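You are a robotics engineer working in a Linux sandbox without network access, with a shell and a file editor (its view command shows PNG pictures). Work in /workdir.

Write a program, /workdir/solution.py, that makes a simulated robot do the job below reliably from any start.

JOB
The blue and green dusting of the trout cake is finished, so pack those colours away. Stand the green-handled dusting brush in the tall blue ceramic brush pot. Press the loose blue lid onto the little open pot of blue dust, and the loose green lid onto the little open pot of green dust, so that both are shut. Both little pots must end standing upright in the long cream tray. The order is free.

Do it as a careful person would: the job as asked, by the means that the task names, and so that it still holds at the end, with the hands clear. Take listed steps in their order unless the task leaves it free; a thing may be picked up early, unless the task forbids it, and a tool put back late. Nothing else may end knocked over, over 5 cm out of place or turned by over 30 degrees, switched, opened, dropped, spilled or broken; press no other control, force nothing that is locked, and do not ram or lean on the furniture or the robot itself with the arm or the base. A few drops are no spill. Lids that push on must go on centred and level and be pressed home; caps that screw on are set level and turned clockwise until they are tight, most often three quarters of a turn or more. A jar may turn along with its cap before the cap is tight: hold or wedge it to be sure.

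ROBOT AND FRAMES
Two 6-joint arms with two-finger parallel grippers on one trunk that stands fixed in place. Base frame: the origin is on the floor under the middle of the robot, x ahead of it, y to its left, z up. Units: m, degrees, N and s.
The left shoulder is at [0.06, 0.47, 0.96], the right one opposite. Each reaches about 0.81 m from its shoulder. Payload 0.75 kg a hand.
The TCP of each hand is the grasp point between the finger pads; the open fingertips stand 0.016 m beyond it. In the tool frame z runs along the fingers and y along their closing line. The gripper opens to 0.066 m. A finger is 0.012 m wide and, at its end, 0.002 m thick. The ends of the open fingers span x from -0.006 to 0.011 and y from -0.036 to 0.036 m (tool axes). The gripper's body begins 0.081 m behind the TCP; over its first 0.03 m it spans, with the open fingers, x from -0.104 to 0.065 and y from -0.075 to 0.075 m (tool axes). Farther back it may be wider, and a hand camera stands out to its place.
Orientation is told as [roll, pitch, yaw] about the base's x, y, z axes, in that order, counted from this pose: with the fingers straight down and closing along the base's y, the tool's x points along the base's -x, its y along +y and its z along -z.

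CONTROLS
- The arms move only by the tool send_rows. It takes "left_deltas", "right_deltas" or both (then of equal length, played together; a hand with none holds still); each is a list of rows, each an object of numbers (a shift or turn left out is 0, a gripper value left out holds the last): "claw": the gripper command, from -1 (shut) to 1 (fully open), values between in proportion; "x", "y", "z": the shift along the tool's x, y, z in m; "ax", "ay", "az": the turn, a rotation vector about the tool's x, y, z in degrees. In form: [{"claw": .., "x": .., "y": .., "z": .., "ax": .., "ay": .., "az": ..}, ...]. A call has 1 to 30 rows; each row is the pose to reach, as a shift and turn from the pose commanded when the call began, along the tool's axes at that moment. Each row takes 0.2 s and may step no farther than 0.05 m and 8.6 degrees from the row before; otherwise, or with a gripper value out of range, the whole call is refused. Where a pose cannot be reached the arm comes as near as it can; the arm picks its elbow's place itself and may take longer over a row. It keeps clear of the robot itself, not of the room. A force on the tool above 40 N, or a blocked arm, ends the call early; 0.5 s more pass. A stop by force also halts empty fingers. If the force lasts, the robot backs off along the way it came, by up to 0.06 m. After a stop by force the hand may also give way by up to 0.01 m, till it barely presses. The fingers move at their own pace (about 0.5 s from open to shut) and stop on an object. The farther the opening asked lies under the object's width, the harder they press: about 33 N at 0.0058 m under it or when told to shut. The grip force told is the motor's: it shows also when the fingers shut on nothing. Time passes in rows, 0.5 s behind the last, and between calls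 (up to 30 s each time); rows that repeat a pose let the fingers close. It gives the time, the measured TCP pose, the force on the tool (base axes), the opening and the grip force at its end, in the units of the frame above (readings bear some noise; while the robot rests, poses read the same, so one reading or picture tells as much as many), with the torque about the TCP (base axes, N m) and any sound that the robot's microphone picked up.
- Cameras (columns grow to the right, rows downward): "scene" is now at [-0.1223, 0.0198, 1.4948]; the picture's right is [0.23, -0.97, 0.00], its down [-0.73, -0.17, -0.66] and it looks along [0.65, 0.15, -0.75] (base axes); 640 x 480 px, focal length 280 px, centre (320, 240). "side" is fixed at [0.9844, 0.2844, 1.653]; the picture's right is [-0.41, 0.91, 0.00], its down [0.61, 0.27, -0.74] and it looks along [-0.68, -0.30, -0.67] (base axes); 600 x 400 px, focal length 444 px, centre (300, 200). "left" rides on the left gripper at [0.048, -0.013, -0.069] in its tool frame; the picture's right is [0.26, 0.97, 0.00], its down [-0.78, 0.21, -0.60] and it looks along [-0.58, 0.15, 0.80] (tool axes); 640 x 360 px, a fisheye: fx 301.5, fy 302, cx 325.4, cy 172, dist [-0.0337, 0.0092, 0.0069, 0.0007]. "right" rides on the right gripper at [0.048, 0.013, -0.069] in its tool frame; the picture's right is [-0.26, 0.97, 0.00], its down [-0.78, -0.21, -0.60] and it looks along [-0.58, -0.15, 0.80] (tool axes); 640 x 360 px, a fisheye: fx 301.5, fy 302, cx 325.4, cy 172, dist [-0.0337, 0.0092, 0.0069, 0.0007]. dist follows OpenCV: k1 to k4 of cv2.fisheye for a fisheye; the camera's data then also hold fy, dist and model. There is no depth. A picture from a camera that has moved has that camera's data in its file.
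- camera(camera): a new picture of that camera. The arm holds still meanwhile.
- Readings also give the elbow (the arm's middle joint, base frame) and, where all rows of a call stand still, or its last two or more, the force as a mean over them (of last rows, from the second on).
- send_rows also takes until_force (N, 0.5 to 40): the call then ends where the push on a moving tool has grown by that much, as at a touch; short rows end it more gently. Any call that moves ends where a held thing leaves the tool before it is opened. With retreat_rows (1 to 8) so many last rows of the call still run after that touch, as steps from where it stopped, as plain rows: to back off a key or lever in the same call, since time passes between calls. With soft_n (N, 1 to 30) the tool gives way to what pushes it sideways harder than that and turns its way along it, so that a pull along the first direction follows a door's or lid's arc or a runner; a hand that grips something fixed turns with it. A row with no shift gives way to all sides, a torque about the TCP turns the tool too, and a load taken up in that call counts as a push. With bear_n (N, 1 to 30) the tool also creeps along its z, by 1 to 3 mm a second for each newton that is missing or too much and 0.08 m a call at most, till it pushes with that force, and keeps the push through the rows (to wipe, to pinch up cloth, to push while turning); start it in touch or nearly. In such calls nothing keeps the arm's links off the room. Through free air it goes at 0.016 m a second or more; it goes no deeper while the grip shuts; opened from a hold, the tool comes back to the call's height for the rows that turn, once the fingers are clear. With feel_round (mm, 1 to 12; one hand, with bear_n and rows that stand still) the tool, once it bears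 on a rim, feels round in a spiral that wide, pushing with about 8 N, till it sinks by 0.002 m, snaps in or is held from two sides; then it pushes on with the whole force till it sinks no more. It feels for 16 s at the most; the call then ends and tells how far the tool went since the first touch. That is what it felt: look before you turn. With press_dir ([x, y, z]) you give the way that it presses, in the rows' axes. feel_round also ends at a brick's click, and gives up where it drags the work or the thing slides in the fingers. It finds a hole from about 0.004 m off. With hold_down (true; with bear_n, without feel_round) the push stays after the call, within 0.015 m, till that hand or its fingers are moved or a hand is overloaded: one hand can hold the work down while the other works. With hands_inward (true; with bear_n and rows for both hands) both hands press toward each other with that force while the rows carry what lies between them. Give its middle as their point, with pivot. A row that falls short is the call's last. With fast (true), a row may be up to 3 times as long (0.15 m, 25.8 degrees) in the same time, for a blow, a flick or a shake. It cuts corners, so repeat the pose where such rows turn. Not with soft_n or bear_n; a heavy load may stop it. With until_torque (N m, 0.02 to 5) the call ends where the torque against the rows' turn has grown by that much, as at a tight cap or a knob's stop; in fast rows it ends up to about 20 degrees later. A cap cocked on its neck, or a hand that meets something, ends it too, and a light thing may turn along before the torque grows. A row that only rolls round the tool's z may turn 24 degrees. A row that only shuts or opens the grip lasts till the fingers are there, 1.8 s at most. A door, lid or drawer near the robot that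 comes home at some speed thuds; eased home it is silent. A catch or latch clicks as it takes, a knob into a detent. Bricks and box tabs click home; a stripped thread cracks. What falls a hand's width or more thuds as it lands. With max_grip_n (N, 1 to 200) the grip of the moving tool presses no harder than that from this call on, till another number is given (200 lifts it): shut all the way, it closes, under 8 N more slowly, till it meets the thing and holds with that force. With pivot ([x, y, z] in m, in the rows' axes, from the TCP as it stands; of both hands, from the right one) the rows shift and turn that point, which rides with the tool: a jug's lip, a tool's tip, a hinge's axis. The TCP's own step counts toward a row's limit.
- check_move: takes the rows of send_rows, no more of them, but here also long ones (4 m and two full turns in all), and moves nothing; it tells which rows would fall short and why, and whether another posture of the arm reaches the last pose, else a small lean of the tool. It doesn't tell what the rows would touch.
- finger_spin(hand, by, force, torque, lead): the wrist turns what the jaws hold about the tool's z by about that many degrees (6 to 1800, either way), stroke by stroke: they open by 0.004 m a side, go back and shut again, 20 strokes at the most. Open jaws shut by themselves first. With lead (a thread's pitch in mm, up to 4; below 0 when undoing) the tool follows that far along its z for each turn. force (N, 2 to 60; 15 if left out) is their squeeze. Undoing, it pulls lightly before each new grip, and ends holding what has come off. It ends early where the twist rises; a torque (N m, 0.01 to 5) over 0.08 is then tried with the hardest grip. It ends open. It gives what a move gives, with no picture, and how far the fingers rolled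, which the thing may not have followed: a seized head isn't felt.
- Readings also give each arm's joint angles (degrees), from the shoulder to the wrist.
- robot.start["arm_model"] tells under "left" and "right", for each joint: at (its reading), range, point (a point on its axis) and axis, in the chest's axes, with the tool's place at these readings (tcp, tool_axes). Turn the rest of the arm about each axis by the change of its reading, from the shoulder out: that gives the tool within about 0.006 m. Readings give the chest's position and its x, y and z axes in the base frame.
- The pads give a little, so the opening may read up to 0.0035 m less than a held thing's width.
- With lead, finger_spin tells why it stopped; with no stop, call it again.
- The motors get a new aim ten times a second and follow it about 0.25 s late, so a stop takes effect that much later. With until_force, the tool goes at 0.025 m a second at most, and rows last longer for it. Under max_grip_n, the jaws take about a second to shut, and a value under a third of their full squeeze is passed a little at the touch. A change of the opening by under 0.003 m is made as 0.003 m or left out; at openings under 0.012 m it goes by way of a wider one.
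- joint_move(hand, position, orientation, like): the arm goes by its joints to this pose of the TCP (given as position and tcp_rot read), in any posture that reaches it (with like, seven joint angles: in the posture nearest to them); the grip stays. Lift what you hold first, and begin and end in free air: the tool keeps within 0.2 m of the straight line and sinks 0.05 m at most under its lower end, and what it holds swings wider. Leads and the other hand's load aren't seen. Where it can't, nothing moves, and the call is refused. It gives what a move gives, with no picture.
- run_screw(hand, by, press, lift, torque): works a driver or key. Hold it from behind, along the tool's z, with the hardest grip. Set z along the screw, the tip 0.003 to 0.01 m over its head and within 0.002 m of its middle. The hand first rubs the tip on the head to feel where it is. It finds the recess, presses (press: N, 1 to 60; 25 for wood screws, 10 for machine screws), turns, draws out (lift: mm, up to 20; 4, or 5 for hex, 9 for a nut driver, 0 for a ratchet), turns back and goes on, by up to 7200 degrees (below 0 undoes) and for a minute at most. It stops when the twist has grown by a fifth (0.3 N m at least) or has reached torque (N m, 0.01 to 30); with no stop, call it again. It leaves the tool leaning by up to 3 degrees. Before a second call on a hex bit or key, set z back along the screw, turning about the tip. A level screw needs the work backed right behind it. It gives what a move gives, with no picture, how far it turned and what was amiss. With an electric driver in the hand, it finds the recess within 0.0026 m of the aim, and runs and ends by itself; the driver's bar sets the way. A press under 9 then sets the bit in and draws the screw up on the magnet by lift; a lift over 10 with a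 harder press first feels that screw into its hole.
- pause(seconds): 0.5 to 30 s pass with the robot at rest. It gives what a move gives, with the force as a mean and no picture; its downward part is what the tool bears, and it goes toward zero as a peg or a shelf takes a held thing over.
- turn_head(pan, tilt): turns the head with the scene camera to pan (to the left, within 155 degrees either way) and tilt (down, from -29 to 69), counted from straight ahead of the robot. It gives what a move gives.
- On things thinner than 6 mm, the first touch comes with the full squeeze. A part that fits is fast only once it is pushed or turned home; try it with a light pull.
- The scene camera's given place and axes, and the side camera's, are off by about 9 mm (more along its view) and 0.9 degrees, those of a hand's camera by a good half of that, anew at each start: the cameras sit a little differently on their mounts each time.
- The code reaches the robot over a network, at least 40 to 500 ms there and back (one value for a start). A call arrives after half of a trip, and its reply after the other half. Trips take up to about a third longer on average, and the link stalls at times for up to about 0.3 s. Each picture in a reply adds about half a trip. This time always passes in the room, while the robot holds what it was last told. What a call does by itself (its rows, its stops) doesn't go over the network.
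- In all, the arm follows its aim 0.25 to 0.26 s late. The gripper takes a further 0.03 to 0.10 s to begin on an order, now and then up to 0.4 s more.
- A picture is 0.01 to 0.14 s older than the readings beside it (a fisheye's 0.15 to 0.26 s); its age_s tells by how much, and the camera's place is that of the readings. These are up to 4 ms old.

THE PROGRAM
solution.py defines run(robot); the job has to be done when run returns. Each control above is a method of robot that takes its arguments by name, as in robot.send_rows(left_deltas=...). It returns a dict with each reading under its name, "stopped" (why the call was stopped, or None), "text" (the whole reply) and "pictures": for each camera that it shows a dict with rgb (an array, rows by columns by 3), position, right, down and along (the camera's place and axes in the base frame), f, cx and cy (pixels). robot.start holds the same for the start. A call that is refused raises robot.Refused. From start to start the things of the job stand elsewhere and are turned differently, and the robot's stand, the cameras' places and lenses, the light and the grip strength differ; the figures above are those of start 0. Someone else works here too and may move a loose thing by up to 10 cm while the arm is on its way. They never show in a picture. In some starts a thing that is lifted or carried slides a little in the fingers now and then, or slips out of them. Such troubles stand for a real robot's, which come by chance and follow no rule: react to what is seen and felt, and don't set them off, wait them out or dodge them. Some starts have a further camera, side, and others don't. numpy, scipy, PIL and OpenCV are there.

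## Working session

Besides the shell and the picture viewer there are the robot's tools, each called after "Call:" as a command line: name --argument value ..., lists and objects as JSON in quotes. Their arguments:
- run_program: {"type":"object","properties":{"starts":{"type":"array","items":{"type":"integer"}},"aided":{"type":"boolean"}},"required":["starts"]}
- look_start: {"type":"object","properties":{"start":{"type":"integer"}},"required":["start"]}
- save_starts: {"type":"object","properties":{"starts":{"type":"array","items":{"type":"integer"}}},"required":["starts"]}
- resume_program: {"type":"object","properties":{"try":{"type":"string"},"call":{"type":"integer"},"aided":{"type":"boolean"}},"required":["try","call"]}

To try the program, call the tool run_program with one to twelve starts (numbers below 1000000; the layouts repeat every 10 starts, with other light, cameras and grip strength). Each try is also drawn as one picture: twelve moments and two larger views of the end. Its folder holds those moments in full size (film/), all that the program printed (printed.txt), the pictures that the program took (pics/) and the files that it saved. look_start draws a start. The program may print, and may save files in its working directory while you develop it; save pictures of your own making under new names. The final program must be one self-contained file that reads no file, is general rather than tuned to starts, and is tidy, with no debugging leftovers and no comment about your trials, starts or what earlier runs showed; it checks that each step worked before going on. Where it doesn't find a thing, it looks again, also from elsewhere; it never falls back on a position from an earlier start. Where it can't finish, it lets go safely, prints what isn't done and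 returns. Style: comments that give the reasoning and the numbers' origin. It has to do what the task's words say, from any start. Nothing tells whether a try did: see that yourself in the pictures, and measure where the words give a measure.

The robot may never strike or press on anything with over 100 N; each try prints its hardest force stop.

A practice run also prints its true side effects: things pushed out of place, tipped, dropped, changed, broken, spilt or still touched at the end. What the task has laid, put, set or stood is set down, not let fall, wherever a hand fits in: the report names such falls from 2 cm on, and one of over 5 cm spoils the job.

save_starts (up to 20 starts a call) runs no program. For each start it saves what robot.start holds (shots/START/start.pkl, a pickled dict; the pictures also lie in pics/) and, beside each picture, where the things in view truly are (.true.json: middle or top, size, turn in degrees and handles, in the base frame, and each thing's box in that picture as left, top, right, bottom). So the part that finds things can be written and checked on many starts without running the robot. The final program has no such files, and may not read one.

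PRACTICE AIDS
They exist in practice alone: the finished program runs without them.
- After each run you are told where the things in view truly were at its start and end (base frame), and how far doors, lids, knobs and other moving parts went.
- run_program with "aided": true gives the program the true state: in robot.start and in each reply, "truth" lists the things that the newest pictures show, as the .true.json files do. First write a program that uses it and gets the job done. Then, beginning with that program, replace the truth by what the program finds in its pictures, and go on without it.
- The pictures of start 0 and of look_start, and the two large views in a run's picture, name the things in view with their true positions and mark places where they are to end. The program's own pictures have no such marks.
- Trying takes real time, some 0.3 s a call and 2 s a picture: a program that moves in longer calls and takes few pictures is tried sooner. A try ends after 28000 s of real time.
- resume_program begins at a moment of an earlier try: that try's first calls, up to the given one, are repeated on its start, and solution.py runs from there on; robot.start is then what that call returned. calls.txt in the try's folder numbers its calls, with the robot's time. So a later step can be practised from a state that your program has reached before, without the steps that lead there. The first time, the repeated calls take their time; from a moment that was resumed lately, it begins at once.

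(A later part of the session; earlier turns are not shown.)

```bash
cd /workdir && sed -n 420,880p solution.py
```

```text
    def locate(self, view):
        """Give a picture the camera's pose at the joint readings that go with it."""
        tip, axes, _ = self.true_pose(view.joints)
        camera_axes, place = self.camera_on_tool(self.mount)
        view.axes, view.place = axes @ camera_axes, tip + axes @ (place - TIP)
        return view

    def carried(self, view):
        """An earlier picture as if it were taken now, which is true of what the hand holds."""
        view = copy.copy(view)
        view.joints = self.joints
        return self.locate(view)

    def look(self):
        view = View(self.robot.camera(camera=self.side)["pictures"][self.side])
        view.joints, view.opening = self.joints, self.opening
        mask_fingers(self, view)
        return self.locate(view)


# ---------------------------------------------------------------------------- calibration

# The three straight edges in a finger's outline, measured in the hand cameras' pictures: from, to
# (mm in the tool frame, y counted from half the opening), samples, and the side where the room is.
FINGER_EDGES = [((-2.36, 0.0, 16.3), (-22.65, 5.64, -40.0), 24, 1),
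                ((-2.36, 0.0, 16.3), (7.54, 0.0, 16.25), 6, -1),
                ((7.54, 1.93, 16.25), (13.78, 15.65, -15.0), 16, -1)]


def finger_outline(opening):
    """Points on both fingers' edges, points a little farther along, and the room's side."""
    points, ahead, sides = [], [], []
    for finger in (-1, 1):
        for start, end, count, side in FINGER_EDGES:
            start, end = ((np.array(p) / 1000 + [0, opening / 2, 0]) * [1, finger, 1] for p in (start, end))
            along = unit(end - start)
            points.append(np.linspace(start + along * 0.002, end - along * 0.002, count))
            ahead.append(points[-1] + along * 0.0005)
            sides.append(np.full(count, -side * finger))
    return np.concatenate(points), np.concatenate(ahead), np.concatenate(sides)


def finger_pixels(arm, view, mount):
    """The fingers' outline in a picture, with normals that point into the room."""
    points, ahead, sides = finger_outline(view.opening)
    view.axes, view.place = arm.camera_on_tool(mount)
    pixels = view.project(points)
    return pixels, unit(view.project(ahead) - pixels)[:, ::-1] * [1, -1] * sides[:, None]


def mask_fingers(arm, view):
    """Mark the wedge that each finger hides, and the corners outside the lens's circle of 318 px."""
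    height, width = view.clear.shape
    view.clear[:] = 1
    for outline in finger_pixels(arm, view, arm.mount)[0].reshape(2, -1, 2):
        pad, end, back = np.split(outline, np.cumsum([edge[2] for edge in FINGER_EDGES[:2]]))
        side = -width if back[-1, 0] < end[0, 0] else 2 * width
        foot = pad[-1] + unit(pad[-1] - pad[0]) * height
        # The knuckle stands out by up to 25 px over the end of the finger's back.
        wedge = np.r_[[foot], pad[::-1], end, back, [back[-1] - [0, 25], [side, back[-1, 1] - 25], [side, foot[1]]]]
        cv2.fillPoly(view.clear, [np.round(wedge).astype(np.int32)], 0)
    rows, columns = np.ogrid[:height, :width]
    view.clear[np.hypot(columns - view.middle[0], rows - view.middle[1]) > 318] = 0
    view.clear = cv2.erode(view.clear, np.ones((7, 7), np.uint8))


def calibrate_mount(arm, views):
    """Find how the camera sits on the hand from where it sees the fingers."""
    greys = [np.exp(view.log).mean(2) for view in views]
    span = np.arange(-21, 21.1, 1.5) / 1000  # the mount is off by some 5 mm, most along the view
    shifts = np.stack(np.meshgrid(span, span, span), -1).reshape(-1, 3)
    # In the mean of the pictures of the open hand, the room is evenly light and the fingers stay dark.
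    mean = cv2.GaussianBlur(np.mean([grey for view, grey in zip(views, greys) if view.opening > 0.06], 0), (0, 0), 2)
    _, normals = finger_pixels(arm, views[-1], np.zeros(6))
    pixels = views[-1].project(finger_outline(views[-1].opening)[0] - shifts[:, None])
    contrast = (sample(mean, pixels + 3 * normals) - sample(mean, pixels - 3 * normals)).sum(1)
    mount = np.r_[shifts[contrast.argmax()] * 1000, 0, 0, 0]

    def misses(mount, found):
        out = [mount / [5, 5, 5, 0.4, 0.4, 0.4]]  # the mount's stated errors, in mm and degrees
        for view, (edges, rise) in zip(views, found):
            pixels, normals = finger_pixels(arm, view, mount)
            out.append(tamed(((pixels - edges) * normals).sum(1)[rise > 25] / (reach / 5)))
        return np.concatenate(out)

    for reach in (12, 8, 4, 2):  # px; edges of under 25 grey levels are a finger before something as dark
        found = [rising_edges(grey, *finger_pixels(arm, view, mount), reach) for view, grey in zip(views, greys)]
        mount = least_squares(misses, mount, args=(found,), max_nfev=12).x
    arm.mount = mount


def matched_rays(views):
    """Features that two pictures share: the pictures' numbers and the rays in each camera."""
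    sift = cv2.SIFT_create(1500, contrastThreshold=0.012)  # low, for the worktop's faint speckles
    features, pairs, rays = [], [], []
    for number, view in enumerate(views):
        keys, looks = sift.detectAndCompute(cv2.cvtColor(view.rgb, cv2.COLOR_RGB2GRAY), view.clear.astype(np.uint8))
        if len(keys) < 10:
            continue
        looks = np.sqrt(looks / looks.sum(1, keepdims=True))
        own = view.own_rays(np.array([key.pt for key in keys]) - 0.25)  # SIFT's upsampling adds 0.25 px
        for other, other_looks, other_rays in features:
            unlike = 1 - looks @ other_looks.T
            best, two = unlike.argmin(1), np.partition(unlike, 1, axis=1)
            # Lowe's ratio test, and each must be the other's best match.
            sure = (two[:, 0] < 0.6 * two[:, 1]) & (unlike.argmin(0)[best] == np.arange(len(best)))
            pairs += [(number, other)] * sure.sum()
            rays += list(zip(own[sure], other_rays[best[sure]]))
        features.append((number, looks, own))
    return np.array(pairs), np.array(rays)


def crossings(cameras, rays, focal):
    """How far (px) pairs of rays miss each other; the height where they meet, and its error per px."""
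    a, b = np.einsum("npij,npj->pni", cameras[..., :3], rays)
    base, normal = cameras[:, 1, :, 3] - cameras[:, 0, :, 3], np.cross(a, b)
    across_a, across_b = np.cross(base, a), np.cross(base, b)
    miss = (across_a * b).sum(1) / np.sqrt((across_a ** 2 + across_b ** 2).sum(1) + 1e-12)
    sine = np.linalg.norm(normal, axis=1) + 1e-9
    depth = (across_b * normal).sum(1) / sine ** 2
    return np.array([miss * focal, cameras[:, 0, 2, 3] + depth * a[:, 2], abs(depth) / sine / focal + 1e-6])


# Sigmas of the six joints' errors and of the hand's two tilts: the lasting part, and the play from
# pose to pose. The waist's offset only turns the whole scene, so each arm keeps to what it saw itself.
OFFSET_SIGMAS = np.radians([0, 0.7, 0.7, 3, 3, 3, 0.2, 0.2])
PLAY_SIGMAS = np.radians([0.04, 0.06, 0.06, 0.1, 0.1, 0.1, 0, 0])


def calibrate_joints(arm, views):
    """Find the joints' offsets, and return the worktop's height.

    With the right offsets the rays to a feature meet, and the worktop's speckles lie level.
    """
    pairs, rays = matched_rays(views)
    if len(pairs) < 100:
        raise Trouble("the hand's pictures have too little in common to calibrate the arm")
    count, focal = len(views), views[0].focal[0]
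    # From the unknowns (in sigmas; the last one is the worktop's height) to each picture's eight errors.
    spread = np.c_[np.tile(np.diag(OFFSET_SIGMAS), (count, 1)), np.diag(np.tile(PLAY_SIGMAS, count)),
                   np.zeros(8 * count)].reshape(count, 8, -1)

    def cameras(errors):
        poses = []
        for view, arm.offsets in zip(views, errors):
            arm.locate(view)
            poses.append(np.c_[view.axes, view.place])
        return np.array(poses)[pairs]

    x = np.zeros(spread.shape[2])
    prior = np.diag(np.r_[np.ones(len(x) - 1), 1e-6])
    for sigma in (20, 10, 5, 3, 2, 1, 0.7, 0.6, 0.5, 0.4, 0.4, 0.4):  # px; Gauss-Newton, ever stricter on outliers
        base = cameras(spread @ x)
        miss, height, error = now = crossings(base, rays, focal)
        slopes = np.zeros((2, len(pairs), count, 8))
        for joint in range(8):
            nudged = cameras(spread @ x + 1e-6 * np.eye(8)[joint])
            for end in (0, 1):
                mixed = base.copy()
                mixed[:, end] = nudged[:, end]
                change = crossings(mixed, rays, focal) - now
                slopes[:, np.arange(len(pairs)), pairs[:, end], joint] = change[:2] / 1e-6
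        slopes = slopes.reshape(2, len(pairs), -1) @ spread.reshape(8 * count, -1)
        slopes[1, :, -1] = -1
        # Once the rays meet, the commonest height near the guess is the worktop's.
        on_top = (abs(miss) < 1.5) & (error < 0.01) & (abs(height - TOP_GUESS) < 0.04) & (sigma < 1)
        if sigma == 0.7:
            if on_top.sum() < 20:
                raise Trouble("the worktop was not found in the hand's pictures")
            counts, levels = np.histogram(height[on_top], 20)
            x[-1] = levels[counts.argmax():][:2].mean()
        on_top &= abs(height - x[-1]) < 0.008 * sigma + error
        misses = np.r_[miss, ((height - x[-1]) / error)[on_top]] / sigma
        slopes = np.r_[slopes[0], (slopes[1] / error[:, None])[on_top]] / sigma
        weighted = slopes.T / (1 + misses ** 2 / 4) ** 2
        x -= np.linalg.solve(weighted @ slopes + prior, weighted @ misses + prior @ x)
    cameras(spread @ x)
    arm.offsets = OFFSET_SIGMAS * x[:8]
    return x[-1]


# ---------------------------------------------------------------------------- lids and little pots

# The things' sizes, measured in close-ups.
BOARD_HEIGHT = 0.049                       # the cake board's top, on its turntable, over the worktop
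LID_RADIUS, LID_HEIGHT = 0.017, 0.0052
DISC_RADIUS, DISC_HEIGHT = 0.0119, 0.0025  # the coloured disc in the clear lid
POT_RADIUS, POT_HEIGHT = 0.0155, 0.0285
DUST_HEIGHT = 0.011
SHUT_LID = 0.0248                          # a shut lid's lower edge over the pot's foot
BLUENESS = {"blue": 1, "green": -1}        # the green is an olive, so it lacks blue; board and cake do not

# A score is 1 where a thing shows all round with the contrast that it has in dull light; those contrasts
# are the divisors in the scoring functions. Glare or a finger may take over half of that away; both, yet more.
SHOWS, PARTLY_SHOWS = 0.35, 0.25
FITS = 0.58  # share of an outline's edges; another round thing of that size can match about half of them


def tint(log, colour):
    return BLUENESS[colour] * (log[..., 2] - log[..., 1])


def lid_scores(view, colour, feet):
    """How well (0 to 1) a lid's disc over each foot point is set off from its rim, in shade and in tint."""
    spokes, centres = ring(16), feet + UP * DISC_HEIGHT
    inner, outer = (sample(view.log, view.project(centres[..., None, :] + spokes * (DISC_RADIUS + d)))
                    for d in (-0.0016, 0.0016))
    shade = np.clip((outer - inner).mean(-1) / 0.12, -1, 1).mean(-1)
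    hue = np.clip(tint(inner - outer, colour) / 0.07, -1, 1).mean(-1)
    return np.minimum(shade, hue).clip(0) * view.sees(centres)


def pot_scores(view, colour, feet):
    """How much (0 to 1) dark dust of this colour stands out over each foot point."""
    # Points well inside the dust, on its surface and under it, against a ring 10 mm outside the pot.
    dust = np.r_[ring(6) * 0.008, [[0, 0, 0]], ring(4) * 0.007 - UP * 0.007] + UP * DUST_HEIGHT
    inside = sample(view.log, view.project(feet[..., None, :] + dust))
    around = np.median(sample(view.log, view.project(feet[..., None, :] + ring(8) * 0.026 + UP * 0.008)), -2)
    dark = np.clip((around.mean(-1)[..., None] - inside.mean(-1) - 0.3) / 0.6, 0, 1).mean(-1)
    hue = np.clip(tint(inside, colour) / 0.3, -1, 1).mean(-1)
    return np.sqrt(dark * hue.clip(0)) * view.sees(feet + UP * DUST_HEIGHT)


def shut_pot_scores(view, colour, feet):
    return (pot_scores(view, colour, feet) + lid_scores(view, colour, feet + UP * SHUT_LID)) / 2


def rate(scores, views, colour, places):
    """Each place's score in the views that show it best: glare or a finger spoils some."""
    return np.sort([scores(view, colour, places) for view in views], axis=0)[len(views) // 3:][-3:].mean(0)


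def search(scores, views, colour, grid, weights=1):
    """The best of these places, and its weighted score. Scores level off, so the middle of the peak is taken."""
    places = grid.reshape(-1, 3)
    total = rate(scores, views, colour, places) * weights
    best = places[total.argmax()]
    peak = (total >= 0.85 * total.max()) & (apart(places, best) < 0.02)
    return at_height(places[peak].mean(0), best[2]), total.max()


def arc(radius, height, first, last, count):
    return np.c_[np.full(count, radius), np.full(count, height), np.linspace(first, last, count)]


# Edges where a round thing is darker than what lies outside it, measured in close-ups:
# rows of radius, height over its foot, and degrees round from the side that faces the camera.
LID_OUTLINE = np.r_[arc(DISC_RADIUS, 0.00176, -85, 85, 18), arc(DISC_RADIUS, 0.00334, 95, 265, 18),
                    arc(0.01626, 0.00035, -80, 80, 16), arc(0.01626, 0.00464, 100, 260, 16)]
POT_OUTLINE = np.r_[np.linspace([0.01355, 0.004, -90], [0.01397, 0.018, -90], 10),
                    np.linspace([0.01355, 0.004, 90], [0.01397, 0.018, 90], 10), arc(0.0134, 0.0002, -55, 55, 14),
                    arc(0.01207, 0.00147, -45, 45, 12), arc(POT_RADIUS, 0.02785, 90, 270, 16)]
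SHUT_POT_OUTLINE = np.r_[POT_OUTLINE[POT_OUTLINE[:, 1] < 0.015], LID_OUTLINE + [0, SHUT_LID, 0]]


def outline_points(view, outline, foot, axes=np.eye(3), wider=0.0):
    """An outline's points in the room, turned to face this camera."""
    camera, angle, radius = (view.place - foot) @ axes, np.radians(outline[:, 2]), outline[:, 0] + wider
    # From near by, the flanks lie less than a quarter turn round.
    angle += np.radians(bearing(camera)) - np.sin(angle) * np.arcsin(POT_RADIUS / max(apart(camera, 0), 0.025))
    return foot + np.c_[radius * np.cos(angle), radius * np.sin(angle), outline[:, 1]] @ axes.T


def outline_pixels(view, outline, foot, axes=np.eye(3)):
    """The same in the picture, with normals that point outwards."""
    pixels = view.project(outline_points(view, outline, foot, axes))
    return pixels, unit(view.project(outline_points(view, outline, foot, axes, 0.0005)) - pixels)


def fit_outline(views, outline, colour, foot, leeway, height=0.0002, tilt=0.001, blocks=()):
    """Fit a round thing near foot to its edges. Returns its foot and the share of edges in sight that agree.

    leeway is how far to search sideways; height (m) and tilt (radians) are the sigmas of those.
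    """
    greys = [view.log.mean(2) - tint(view.log, colour) for view in views]  # tint tells it from its shadow
    # First try every place out to two sigmas, in steps of about 2 px, so as not to settle on a wrong edge.
    rises = np.arange(-round(2000 * height), round(2000 * height) + 1) / 1000
    shifts = (square_grid(np.zeros(3), leeway, 0.0007)[..., None, :] + rises[:, None] * UP).reshape(-1, 1, 3)
    contrast = 0
    for view, grey in zip(views, greys):
        _, normals = outline_pixels(view, outline, foot)
        pixels = view.project(outline_points(view, outline, foot) + shifts)
        rise = sample(grey, pixels + 1.5 * normals) - sample(grey, pixels - 1.5 * normals)
        contrast += (np.arcsinh(rise / 0.05) * sample(view.clear, pixels, cv2.BORDER_CONSTANT)).sum(1)

    def pose(x):
        return foot + x[:3] / 1000, Rot.from_rotvec([x[3], x[4], 0]).as_matrix()

    def off_edge(x, found):
        return np.concatenate([((view.project(outline_points(view, outline, *pose(x))) - edges) * normals).sum(1)[good]
                               for view, (edges, normals, good) in zip(views, found)])

    def misses(x, found, sigma):
        # Neighbouring points share their errors, so each counts for a third.
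        return np.r_[tamed(off_edge(x, found) / sigma) / 3, x / [20, 20, height * 1000, tilt, tilt]]

    x = np.r_[shifts[contrast.argmax(), 0] * 1000, 0, 0]
    for reach in (2, 1.5):
        found, in_sight = [], 0
        for view, grey in zip(views, greys):
            pixels, normals = outline_pixels(view, outline, *pose(x))
            edges, rise = rising_edges(grey, pixels, normals, reach)
            seen = view.sees(outline_points(view, outline, *pose(x)), blocks)
            found.append((edges, normals, seen & (rise > 0.04)))  # less is grain
            in_sight += seen.sum()
        x = least_squares(misses, x, args=(found, reach / 2.5), x_scale=[1, 1, 1, 0.05, 0.05], max_nfev=15).x
    return pose(x)[0], (abs(off_edge(x, found)) < 1).sum() / max(in_sight, 30)


# ---------------------------------------------------------------------------- board, tray, brush and its pot

# The things' measured sizes. Heights count from the worktop.
BOARD_SIZE = (0.508, 0.378)
TRAY_SIZE, TRAY_HEIGHT, TRAY_FLOOR = (0.215, 0.115), 0.014, 0.004
JAR_RADIUS, JAR_HEIGHT, JAR_FLOOR = 0.035, 0.105, 0.009
BRUSH_LENGTH, HANDLE_LENGTH, HANDLE_HEIGHT = 0.205, 0.125, 0.005


class Block:
    """A level rectangle, grown by radius, that fills the room from the worktop up to its top."""

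    def __init__(self, top, yaw=0.0, size=(0.0, 0.0), radius=0.0):
        self.top, self.yaw, self.half, self.radius = top, yaw, np.array(size) / 2, radius
        self.axes = turn(UP, yaw)

    def beside(self, points):
        """How far outside its outline points lie, seen from above; negative inside."""
        out = abs((points - self.top) @ self.axes[:, :2]) - self.half
        return np.linalg.norm(out.clip(0), axis=-1) + out.max(-1).clip(None, 0) - self.radius

    def distance(self, points):
        beside, above = self.beside(points), points[..., 2] - self.top[2]
        return np.hypot(beside.clip(0), above.clip(0)) + np.maximum(beside, above).clip(None, 0)

    def hides(self, view, points):
        """Whether the lines of sight to points pass through it, or within 6 mm: its place is no surer."""
        rays = view.place - points
        rays = rays * (self.top[2] - points[..., 2:]) / rays[..., 2:]
        return np.any([self.beside(points + rays * share) < 0.006 for share in np.linspace(0, 1, 5)], axis=0)


def level_map(feature, views, grid, blocks=()):
    """The mean of a feature over the views that see each grid point; and whether any does."""
    total, count = 0, 0
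    for view in views:
        seen = ndimage.binary_erosion(view.sees(grid, blocks), iterations=2)
        if seen.any():
            total = total + feature(sample(view.log, view.project(grid)), seen) * seen[..., None]
            count = count + seen[..., None]
    if not np.any(count):
        raise Trouble("no picture shows the place")
    return np.dstack([total / np.maximum(count, 1), count > 0]).astype(np.float32)


def best_match(field, grid, stamp, reach, yaws, allowed=True):
    """Slide and turn a stamp (a function of its own x and y) over a map: best middle, yaw and score."""
    offsets = square_grid(np.zeros(3), reach, grid[1, 0, 0] - grid[0, 0, 0])
    field = np.pad(field, [(len(offsets) // 2,) * 2] * 2 + [(0, 0)])

    def match(yaw):
        scores = cv2.matchTemplate(field, stamp(offsets @ turn(UP, yaw)).astype(np.float32), cv2.TM_CCORR)
        scores = scores * allowed
        return scores.max(), yaw, scores.argmax()

    _, rough, _ = max(map(match, yaws))
    score, yaw, cell = max(map(match, rough + np.linspace(-0.75, 0.75, 7) * (yaws[1] - yaws[0])))
    return grid.reshape(-1, 3)[cell], yaw, score


def find_rectangle(views, grid, size, walled=False, blocks=(), yaws=np.arange(0, 180, 2), allowed=True):
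    """The board or (walled) the tray: a pale rectangle at the grid's height, and how well (0 to 1) it shows."""
    shape, step = Block(np.zeros(3), size=size), grid[1, 0, 0] - grid[0, 0, 0]

    def edges_paleness_grooves(log, seen):
        # White and cream differ most from beige in blue. The tray's edge is fainter than the board's.
        blue = cv2.GaussianBlur(log[..., 2], (0, 0), 0.6)
        slope = np.dstack(np.gradient(blue))
        slope /= np.maximum(np.linalg.norm(slope, axis=2, keepdims=True), 0.06 if walled else 0.15)
        pale = (blue - np.percentile(blue[seen], 40)) / 0.25 - 0.4  # most of what is seen is worktop
        groove = ndimage.black_tophat(log.mean(2), 5) / 0.08 - 0.3
        return np.dstack([slope, pale.clip(0, 1), groove.clip(0, 1)])

    def stamp(points):
        # Hidden parts don't count; parts in sight that lack their edge count against. The tray is
        # told from a paper's corner by being pale inside only, and by the shade on its walls.
        beside = shape.beside(points)
        bands = np.clip(1 - abs(beside) / step, 0, 1), beside < -0.02, abs(beside - 0.015) < 0.007, abs(beside) < 0.014
        line, inside, outside, wall = (band / band.sum() for band in bands)
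        return np.dstack([unit(-np.dstack(np.gradient(beside))) * line[..., None], walled * (0.6 * inside - outside),
                          walled * 2 * wall, -0.1 * line - walled * (0.6 * inside + 0.5 * line)])

    field = level_map(edges_paleness_grooves, views, grid, blocks)
    middle, yaw, score = best_match(field, grid, stamp, np.hypot(*size) / 2 + 0.022, yaws, allowed)
    return Block(middle, yaw, size), score


def jar_scores(view, _, feet):
    """How much (0 to 1) the upper half of a cylinder over each foot point is bluer than what is round it.

    Both flanks and the far rim must show. Differences are used, since a colour cast can turn its blue grey.
    """
    away = unit((feet - view.place) * [1, 1, 0])[..., None, None, :]
    angles = np.radians([[-100] * 4, [-45, -15, 15, 45], [100] * 4])[..., None]
    flank = [0.06, 0.075, 0.09, 0.1]
    middles = feet[..., None, None, :] + UP * np.array([flank, [JAR_HEIGHT - 0.001] * 4, flank])[..., None]
    spokes = JAR_RADIUS * (away * np.cos(angles) + np.cross(UP, away) * np.sin(angles))
    core, inside, outside = (sample(view.log, view.project(middles + spokes * share)) for share in (0.3, 0.84, 1.12))
    edge = np.clip((inside - outside) @ [-1, 0, 1] / 0.3, 0, 1).mean(-1).min(-1)
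    hue = np.clip(tint(core - outside, "blue") / 0.08, 0, 1).mean((-1, -2))  # the trout is teal, not blue
    return edge * hue * view.sees(feet + UP * 0.08)


def greenness(log):
    return log[..., 1] - (log[..., 0] + log[..., 2]) / 2


def handle_shows(view, end, bristles):
    """Whether the brush's green handle lies there and ends at its ferrule: within 4 mm sideways, 15 mm along."""
    along = HANDLE_LENGTH + np.linspace(-0.033, 0.027, 21)
    across = heading(bristles + 90) * np.linspace(-0.012, 0.012, 13)[:, None]
    green = greenness(sample(view.log, view.project(end + heading(bristles) * along[:, None, None] + across)))
    shows = green[:, 5:8].max(1) - np.minimum(green[:, 0], green[:, -1]) > 0.15
    return (shows == (along < HANDLE_LENGTH - 0.001)).mean() > 0.75


def find_brush(views, centre, half, blocks=()):
    """The lying brush: its handle's tip, the heading of its bristles, and how well (0 to 1) it shows."""
    step = 0.002

    def ridges(log, _):
        # Top hats keep only what is thinner than 25 and 45 mm: the green handle, the brown bristles.
        green = ndimage.white_tophat(greenness(log), 13)
        dark = ndimage.black_tophat(log[..., 1], 23)
        return np.dstack([np.clip(green / 0.15 - 0.3, 0, 1), np.clip(dark / 0.4 - 0.4, 0, 1)])

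    def stamp(points):
        along, across = points[..., 0] + BRUSH_LENGTH / 2, abs(points[..., 1])

        def patch(first, last, width):
            inside = (along > first) & (along < last) & (across < width / 2)
            return inside / inside.sum()

        # The ferrule is not green, and with the dark tuft it tells which way the brush points.
        green = 0.7 * patch(0, HANDLE_LENGTH, 0.006) - 0.2 * patch(HANDLE_LENGTH, 0.16, 0.006)
        return np.dstack([green, 0.3 * patch(0.178, 0.203, 0.014), 0 * along])

    grid = square_grid(centre, half, step)
    middle, yaw, score = best_match(level_map(ridges, views, grid, blocks), grid, stamp,
                                    BRUSH_LENGTH / 2 + step, np.arange(0, 360, 4))
    return middle - heading(yaw) * BRUSH_LENGTH / 2, yaw, score


# ---------------------------------------------------------------------------- what one arm knows of the bench

# Poses round the little pots from which the arm is calibrated: m ahead, left and over the
# worktop, then yaw and lean. They differ in every joint, so that each offset shows.
SURVEY = [(-0.20, 0.00, 0.26, 0, 0), (-0.26, 0.05, 0.28, -10, -8), (-0.16, 0.10, 0.22, -30, 10),
          (-0.13, 0.06, 0.19, -20, 22), (-0.16, 0.00, 0.19, 0, 30), (-0.13, -0.07, 0.19, 25, 22),
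          (-0.18, -0.12, 0.22, 35, 5), (-0.26, -0.06, 0.19, 10, 20), (-0.17, 0.00, 0.19, 0, 0)]
PARKED = np.array([0.24, 0.0, 0.2])  # from the shoulder: clear of the bench and out of the head's view
```

```bash
cd /workdir && sed -n 880,1260p solution.py
```

```text
def hand_points(opening, camera_side):
    """Points on the hand, from the fingertips in tool axes, as measured in the head's pictures of it."""
    fingers = [(x, y, -back) for back in np.arange(0, 0.05, 0.008)
               for x, y in ((-0.009 - 0.36 * back, 0.002), (-0.004, 0.002 + 0.3 * back),
                            (0.001 + 0.2 * back, 0.002 + 0.44 * back), (0.001 + 0.2 * back, 0))]
    fingers += itertools.product((-0.036, 0.024), (0.008, 0.029), [-0.07])
    rail = itertools.product((-0.032, 0.019), np.linspace(-0.078, 0.078, 9), (-0.091, -0.117))
    camera = [(x, y * camera_side, z) for x, z in ((0.059, -0.102), (0.046, -0.089)) for y in (0.002, 0.028)]
    bracket = itertools.product((-0.07, -0.11), (-0.026, 0.026), (-0.11, -0.16))
    wrist = [spoke * 0.048 - UP * back for spoke in ring(8) for back in (0.17, 0.22)]
    return np.array([(x, side * (opening / 2 + y), z) for x, y, z in fingers for side in (-1, 1)]
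                    + [*rail, *camera, *bracket, *wrist])


class Small:
    """A lid or a little pot: how it looks, and where its foot was last seen."""

    def __init__(self, colour, kind, foot):
        self.colour, self.foot = colour, foot
        self.seen = self.stowed = False
        self.become(kind)

    def become(self, kind):
        self.kind = kind
        self.scores, self.outline, self.radius, self.height = {
            "lid": (lid_scores, LID_OUTLINE, LID_RADIUS, LID_HEIGHT),
            "open pot": (pot_scores, POT_OUTLINE, POT_RADIUS, POT_HEIGHT),
            "shut pot": (shut_pot_scores, SHUT_POT_OUTLINE, LID_RADIUS, SHUT_LID + LID_HEIGHT)}[kind]

    def fit(self, views, *start, **options):
        return fit_outline(views, self.outline, self.colour, *start, **options)

    def __str__(self):
        return f"the {self.colour} {self.kind}"


class Bench:
    """Where things are, as one arm's own camera sees them; and ways among them."""

    def __init__(self, arm, spot, jar, earlier):
        """spot and jar are rough places of the little pots and the jar; earlier is the last Bench, if any."""
        self.arm = arm
        self.top = TOP_GUESS
        self.board = self.tray = None
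        self.brush_up = bool(earlier) and earlier.brush_up
        self.jar = Block(at_height(jar, self.top + JAR_HEIGHT), radius=JAR_RADIUS)
        self.pots = {colour: Small(colour, earlier.pots[colour].kind if earlier else "open pot", spot)
                     for colour in BLUENESS}
        self.lids = {colour: Small(colour, "lid", spot) for colour, pot in self.pots.items() if pot.kind == "open pot"}
        self.load = np.zeros((0, 3))  # points on what the hand holds, like hand_points
        self.survey_views = self.survey(spot)

    def survey(self, spot):
        """Calibrate the arm and get a first idea of where everything is. Returns the pictures."""
        arm, ahead = self.arm, self.arm.towards(spot)
        fingers, views = [], []
        for *place, yaw, lean in SURVEY:
            self.visit(at_height(spot, self.top) + turn(UP, ahead) @ place, hand_axes(ahead + yaw, lean))
            if not views:
                for opening in (0.02, 0.045, OPEN):
                    arm.grip(opening)
                    fingers.append(arm.look())
            views.append(arm.look())
        views += self.overview(self.jar.top, 0.15) + self.overview((self.jar.top + spot) / 2, 0.1)
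        calibrate_mount(arm, fingers + views[2::2])
        for view in views:
            mask_fingers(arm, view)
        self.top = calibrate_joints(arm, views)
        self.find_board(views, spot)
        self.sight_jar(views, 0.1)
        self.sight_tray(views, spot, 0.25)
        for thing in [*self.pots.values(), *self.lids.values()]:
            foot, score = self.spot_small(thing, views, spot, 0.2)
            if score > SHOWS:
                thing.foot, thing.seen = foot, True
        return views

    # Room to move

    def blocks(self, ignored=()):
        """All that the hand must keep clear of."""
        blocks = [Block(UP * self.top, size=(4, 4)), self.jar]
        if self.brush_up:  # it may lean any way, as far as the jar's mouth lets it
            blocks.append(Block(at_height(self.jar.top, self.top + BRUSH_LENGTH), radius=0.08))
        if self.board:
            # The trout's body lies along the middle of its board and is 0.08 m high.
            blocks += [self.board, Block(self.board.top + UP * 0.08, self.board.yaw, (0.18, 0), 0.06)]
        if self.tray:  # its four walls
            for axis, size in ((0, (0, TRAY_SIZE[1])), (1, (TRAY_SIZE[0], 0))):
                wall = self.tray.axes[:, axis] * (self.tray.half[axis] - 0.003)
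                blocks += [Block(self.tray.top + side * wall, self.tray.yaw, size, 0.003) for side in (-1, 1)]
        return blocks + [Block(thing.foot + UP * thing.height, radius=thing.radius)
                         for thing in [*self.pots.values(), *self.lids.values()] if thing.seen and thing not in ignored]

    def clearance(self, poses, opening=None, ignored=()):
        """The least distance to anything at each (tip, axes): of the hand as it is, or of an empty one this open."""
        own = hand_points(opening or self.arm.opening, self.arm.camera_side)
        own = own if opening else np.r_[own, self.load]
        points = np.array([tip + own @ axes.T for tip, axes, *_ in poses])
        return np.min([block.distance(points) for block in self.blocks(ignored)], axis=(0, 2))

    def on_surface(self, points):
        """The points, set on the board, the tray's floor or the worktop."""
        z = self.top + (TRAY_FLOOR * (self.tray.beside(points) < 0) if self.tray else 0)
        z = np.where(self.board.beside(points) < 0, self.board.top[2], z)
        return points * [1, 1, 0] + UP * z[..., None]

    def travel(self, tip, axes):
        """Go to a pose by the lowest way that is clear, so that what slips has not far to fall."""
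        arm = self.arm
        goal = arm.solve(tip, axes)
        if goal is None:
            raise Trouble(f"{np.round(tip, 3)} is out of the {arm.side} arm's reach")
        rooms = self.clearance([(arm.tip, arm.axes), (tip, axes)])
        low, high = sorted([arm.tip[2], tip[2]])
        for z in np.r_[low, high + np.arange(0, 0.2, 0.015)]:
            over_start, over_goal = arm.raised(arm.joints, max(z - arm.tip[2], 0)), arm.raised(goal, max(z - tip[2], 0))
            path = arm.swing(over_start, over_goal, 0.015)
            # Clear means by 10 mm, or by as much as at the way's tighter end.
            if self.clearance([arm.true_pose(joints) for joints in path]).min() > min(0.01, *rooms - 0.001):
                break
        stops = [arm.joints, over_start, over_goal, goal]
        legs = [arm.swing(a, b, 0.025) for a, b in zip(stops, stops[1:]) if (a != b).any()]
        arm.follow(sum(legs, []), learn=True)

    def clear_over(self, tip, axes, room):
        """The lowest place over tip where the hand has that much room."""
        while self.clearance([(tip, axes)])[0] < room:
            tip = tip + UP * 0.005
        return tip

    def visit(self, tip, axes, nearest=None):
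        """Go near a pose for a look: higher if things below need that, leaning and drawn back if the reach does.

        The picture ends 0.02 m behind the fingers' line, so they lean only while the nearest point
        to be shown stays in it.
        """
        for _ in range(100):
            tip = self.clear_over(tip, axes, 0.02)
            if self.arm.solve(tip, axes) is not None:
                break
            leaning = turn(axes[:, 1], -2) @ axes
            if nearest is not None and (nearest - tip) @ leaning[:, 0] < 0.02 and lean_of(leaning) < 41:
                axes = leaning
            else:
                easy = self.arm.shoulder + turn(UP, self.arm.towards(tip)) @ PARKED
                tip = tip + unit(at_height(easy, min(easy[2], tip[2])) - tip) * 0.01
        self.travel(tip, axes)

    def withdraw(self):
        self.visit(self.arm.shoulder + PARKED, FINGERS_DOWN)

    # Looking

    def overview(self, spot, half):
        """Pictures from above of all within half of a spot; the fingers hide another part in each."""
        views = []
        for side in (-1, 0, 1):
            yaw = self.arm.towards(spot) + 25 * side
            self.visit(spot + turn(UP, yaw) @ [-0.1 - half / 2, -half / 2 * side, 0.12 + half / 2], hand_axes(yaw, 0),
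                       spot - heading(yaw) * half)
            views.append(self.arm.look())
        return views

    def close_ups(self, spot, half=0.02):
        """The same from near by and from far round the spot, since the lamp glares in one direction."""
        views = []
        for aside in (-25, 5, 35):
            yaw = self.arm.towards(spot) + aside
            tip = spot + (UP - heading(yaw) * 2 / 3) * (0.055 + half)  # the spot then shows just ahead of the fingers
            self.visit(tip, hand_axes(yaw, 12), spot - heading(yaw) * half)
            views.append(self.arm.look())
        return views

    def find_board(self, views, spot):
        """Coarsely, since its far edges may seem to lie a centimetre off. The spot lies on it."""
        grid = square_grid(at_height(spot, self.top + BOARD_HEIGHT), 0.56, 0.008)
        self.board, score = find_rectangle(views, grid, BOARD_SIZE, allowed=apart(grid, spot) < 0.33)
        if score < 0.15:  # the trout, the painted water and the picture's edge hide most of its outline
            raise Trouble("the cake board was not found")
        self.follow_board(views, spot)

    def follow_board(self, views, near):
        """Its turntable turns at the lightest touch, about a point 0.05 m from its middle."""
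        grid = square_grid(at_height((near + self.board.top) / 2, self.board.top[2]), 0.27, 0.003)
        board, score = find_rectangle(views, grid, BOARD_SIZE, yaws=self.board.yaw + np.arange(-12, 13, 1.5),
                                      allowed=apart(grid, self.board.top) < 0.016)
        if score > 0.12:  # one corner in sight is enough
            self.board = board

    def spot_small(self, thing, views, near, half):
        """The likeliest foot of a small thing within half of a place, and its score."""
        grid = self.on_surface(square_grid(near, half, 0.002).reshape(-1, 3))
        weights = 1.0 * (self.jar.beside(grid) > 0.01)
        for pot in self.pots.values():
            if pot.seen and pot is not thing:
                # A lid may have slipped onto a pot. That counts less, since bare dust looks much like its disc.
                atop = (apart(grid, pot.foot) < POT_RADIUS) & (thing.kind == "lid")
                grid[atop, 2] = pot.foot[2] + pot.height - 0.0015
                weights *= np.where(atop, 0.65, apart(grid, pot.foot) > 0.027)
        foot, score = search(thing.scores, views, thing.colour, grid, weights)
        return foot, score

    def sight(self, thing, views, near, level=None):
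        """Find a small thing near a place in close pictures, at a level if that is known. Tells whether it is there."""
        foot, score = self.spot_small(thing, views, near, 0.02)
        foot = at_height(foot, level or foot[2])
        in_front = [self.board] if foot[2] + thing.height < self.board.top[2] else []
        # The spot may be off by the dust's radius, and a surface's height by 1 mm.
        foot, share = thing.fit(views, foot, 0.013, 0.0002 if level else 0.001, blocks=in_front)
        if share > FITS and score + share > 1:  # the fainter its colour, the better its outline must fit
            thing.foot, thing.seen = foot, True
            return True
        return False

    def locate(self, thing):
        """Look closely where a small thing was last seen; then as far as someone may move it, then farther."""
        near = thing.foot
        for half in (0, 0.15, 0.3):
            if half:
                near, _ = self.spot_small(thing, self.overview(thing.foot, half), thing.foot, half)
            if self.sight(thing, self.close_ups(near), near):
                return
            thing.seen = False
        raise Trouble(f"{thing} was not found")

    def sight_tray(self, views, near, half):
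        """Much of it lies under the board, so another place must show clearly better than the known one."""
        grid, blocks = square_grid(at_height(near, self.top + TRAY_HEIGHT), half + 0.13, 0.003), [self.board, self.jar]
        tray, score = find_rectangle(views, grid, TRAY_SIZE, True, blocks, allowed=apart(grid, near) < half)
        if self.tray:
            known, its_score = find_rectangle(views, grid, TRAY_SIZE, True, blocks, self.tray.yaw + np.arange(-2, 3, 2),
                                              apart(grid, self.tray.top) < 0.007)
            # The part in sight can look alike for a tray turned crosswise, so that needs the larger lead.
            if its_score * (1.2 if abs(wrapped(tray.yaw - known.yaw, 180)) < 45 else 1.5) > score:
                tray, score = known, 1.5 * its_score
        if score > PARTLY_SHOWS:
            self.tray = tray
        return score > PARTLY_SHOWS

    def tray_floor(self):
        """Places on the tray's floor that the board does not overhang, and the room round a pot at each."""
        places = square_grid(np.zeros(3), 0.1, 0.006).reshape(-1, 3) @ self.tray.axes.T
        places = places + at_height(self.tray.top, self.top + TRAY_FLOOR)
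        # The tray's wall takes up 4 mm, and the board's edge is known to 2 mm.
        rooms = np.minimum(-self.tray.beside(places) - 0.004, self.board.beside(places) - 0.002) - LID_RADIUS
        if rooms.max() < 0.002:
            raise Trouble("the board covers the tray")
        return places[rooms >= 0.002], rooms[rooms >= 0.002]

    def locate_tray(self):
        """Look for the tray, ever wider. Returns the pictures that show it."""
        near = self.tray_floor()[0].mean(0) if self.tray else self.pots["blue"].foot
        views = self.close_ups(near, 0.125)
        for half in (0.18, 0.3):
            self.follow_board(views, near)
            if self.sight_tray(views, near, half):
                return views
            views = views + self.overview(near, half)
        raise Trouble("the tray was not found")

    def spot_jar(self, views, half, least=PARTLY_SHOWS):
        """The jar's foot, or None if it does not show within half of where it was."""
        foot, _ = search(jar_scores, views, None, square_grid(at_height(self.jar.top, self.top), half, 0.005))
        foot, score = search(jar_scores, views, None, square_grid(foot, 0.012, 0.001))
        return foot if score > least else None

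    def sight_jar(self, views, half):
        foot = self.spot_jar(views, half)
        if foot is not None:
            self.jar.top = foot + UP * JAR_HEIGHT
        return foot is not None

    def locate_jar(self):
        """Look for the jar, ever wider. Returns the pictures that show it."""
        for half in (0.15, 0.35):
            views = self.overview(self.jar.top - UP * JAR_HEIGHT / 2, half)
            if self.sight_jar(views, half):
                return views
        raise Trouble("the brush pot was not found")


# ---------------------------------------------------------------------------- the job

AJAR = 0.041        # 3.5 mm of play on each side of a lid
POT_GRIP = 0.0215   # the fingertips' height over a shut pot's foot: 3 mm under its lid
BRUSH_GRIP = 0.125  # from the handle's tip: where the brush balances, and still 30 mm over the jar's rim
BRUSH_WIDTH, BRUSH_AJAR = 0.009, 0.034  # at the grip; 12 mm of play on each side
# Either way round, the fingers lean towards the handle's tip by so many degrees. They lean the other
# way once the brush stands, so the hand needs to lie level at neither end.
BRUSH_HOLDS = list(itertools.product((1, -1), (0, 10, 20, 30, 38)))
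LID_HOVER = 0.046   # a held lid's height over the pot's foot before the last descent: 17 mm over its rim
# Aims (mm ahead and to the left) for a lid that did not drop on. Distance is what the camera judges worst.
NUDGES = [(0, 0, 0), (-0.7, 0, 0), (0.9, 0, 0), (-1.9, 0, 0), (-0.5, 1, 0), (-0.5, -1, 0)]
FLAT = 48           # beyond this lean the wrist is nearly straight, and the camera sees a lid almost edge-on
TRIES = 3


class Packer(Bench):
    """The steps of the job. Each looks first, checks its result, and raises Trouble if that is wrong."""

    def __init__(self, arm, spot, jar, earlier):
        super().__init__(arm, spot, jar, earlier)
        self.taken_from = None     # the pose in which the hand took what it holds
        self.held = None           # the foot of a held lid or pot, from the fingertips in tool axes
        self.width = None          # of the held thing
        self.jar_from_head = None  # where the head's camera last saw the jar
        self.blocked = []          # places in the tray that the hand did not get down to
        self.brush_done = self.fell_short = False

    # Choosing grasps

    def best_pose(self, tip, lean, thing, usual=None):
        """The best axes for an open hand round a thing, and their merit; -1 if there is no room or reach.

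        The merit is the clearance, up to an ample 10 mm, less 1 mm for each 20 degrees that the
        hand is turned from the arm's line, or for each 5 degrees from a usual yaw.
        """
        asides = np.arange(-70, 71, 10)
        usual, strictness = (self.arm.towards(tip), 5e-5) if usual is None else (usual, 2e-4)
        poses = [(tip, hand_axes(usual + aside, lean)) for aside in asides]
        rooms = self.clearance(poses, AJAR, [thing]).clip(None, 0.01)
        merits = rooms - strictness * abs(asides)
        for best in np.argsort(-merits):  # an overlap of 3 mm is within the models' errors: at worst a graze
            if rooms[best] > -0.003 and self.arm.can_descend(*poses[best]):
                return merits[best], poses[best][1]
        return -1, None

    def plan_carries(self, thing, source, targets, lean_cost, usual_yaw=None):
        """For each target: a merit, and axes at both ends that differ only in yaw, so that the load stays level.

        The worse end counts most. A degree of lean costs as much as lean_cost (m) of room; beyond FLAT, 5 times that.
        """
        starts = [(lean, *self.best_pose(source, lean, thing, usual_yaw)) for lean in range(10, 59, 4)]
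        plans = []
        for target in targets:
            plan = -1, None, None
            for lean, start, at_source in starts:
                cost = lean_cost * (lean + 4 * max(lean - FLAT, 0))
                if 0.8 * start + 0.002 - cost > max(plan[0], -0.5):  # else no end could make it the best
                    end, at_target = self.best_pose(target, lean, thing)
                    merit = 0.8 * min(start, end) + 0.2 * max(start, end) - cost
                    if at_target is not None and merit > plan[0]:
                        plan = merit, at_source, at_target
            plans.append(plan)
        if all(plan[0] == -1 for plan in plans):
            raise OutOfReach(f"the {self.arm.side} hand has no room or reach for {thing}")
        return plans

    # Taking and putting

    def approach(self, thing, axes):
        """Bring the open fingers over a small thing, and make sure that nobody has moved it meanwhile."""
        arm, before = self.arm, thing.foot
        over = before + UP * (thing.height + 0.02), poised(axes)
        arm.grip(AJAR)
        self.travel(*over)
        foot, share = thing.fit([arm.look()], before, 0.005)
        if share < SHOWS or apart(foot, before) > 0.0045:  # the fingers' play, and the fit's error
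            # Glare on a lid can spoil that one picture, so the close-ups decide.
            arm.grip(OPEN)
            self.locate(thing)
            if apart(thing.foot, before) > 0.002:
                raise Trouble(f"{thing} is not where it was")
            arm.grip(AJAR)
            self.travel(*over)

    def take(self, thing, axes, height):
        """Grip a small thing and lift it a little: the fingertips at a height over its foot, or else on the surface."""
        arm = self.arm
        self.approach(thing, axes)
        if height is None:
            arm.touch_down(thing.foot, axes)
        else:
            arm.descend(thing.foot + UP * height, axes)
        self.close_on(thing, 2 * LID_RADIUS)
        self.held = (thing.foot - arm.tip) @ arm.axes * [1, 0, 1]  # the fingers have centred it
        self.held = self.see_held(thing, [arm.look()])
        self.load = self.held + ring(8) * thing.radius @ arm.axes
```

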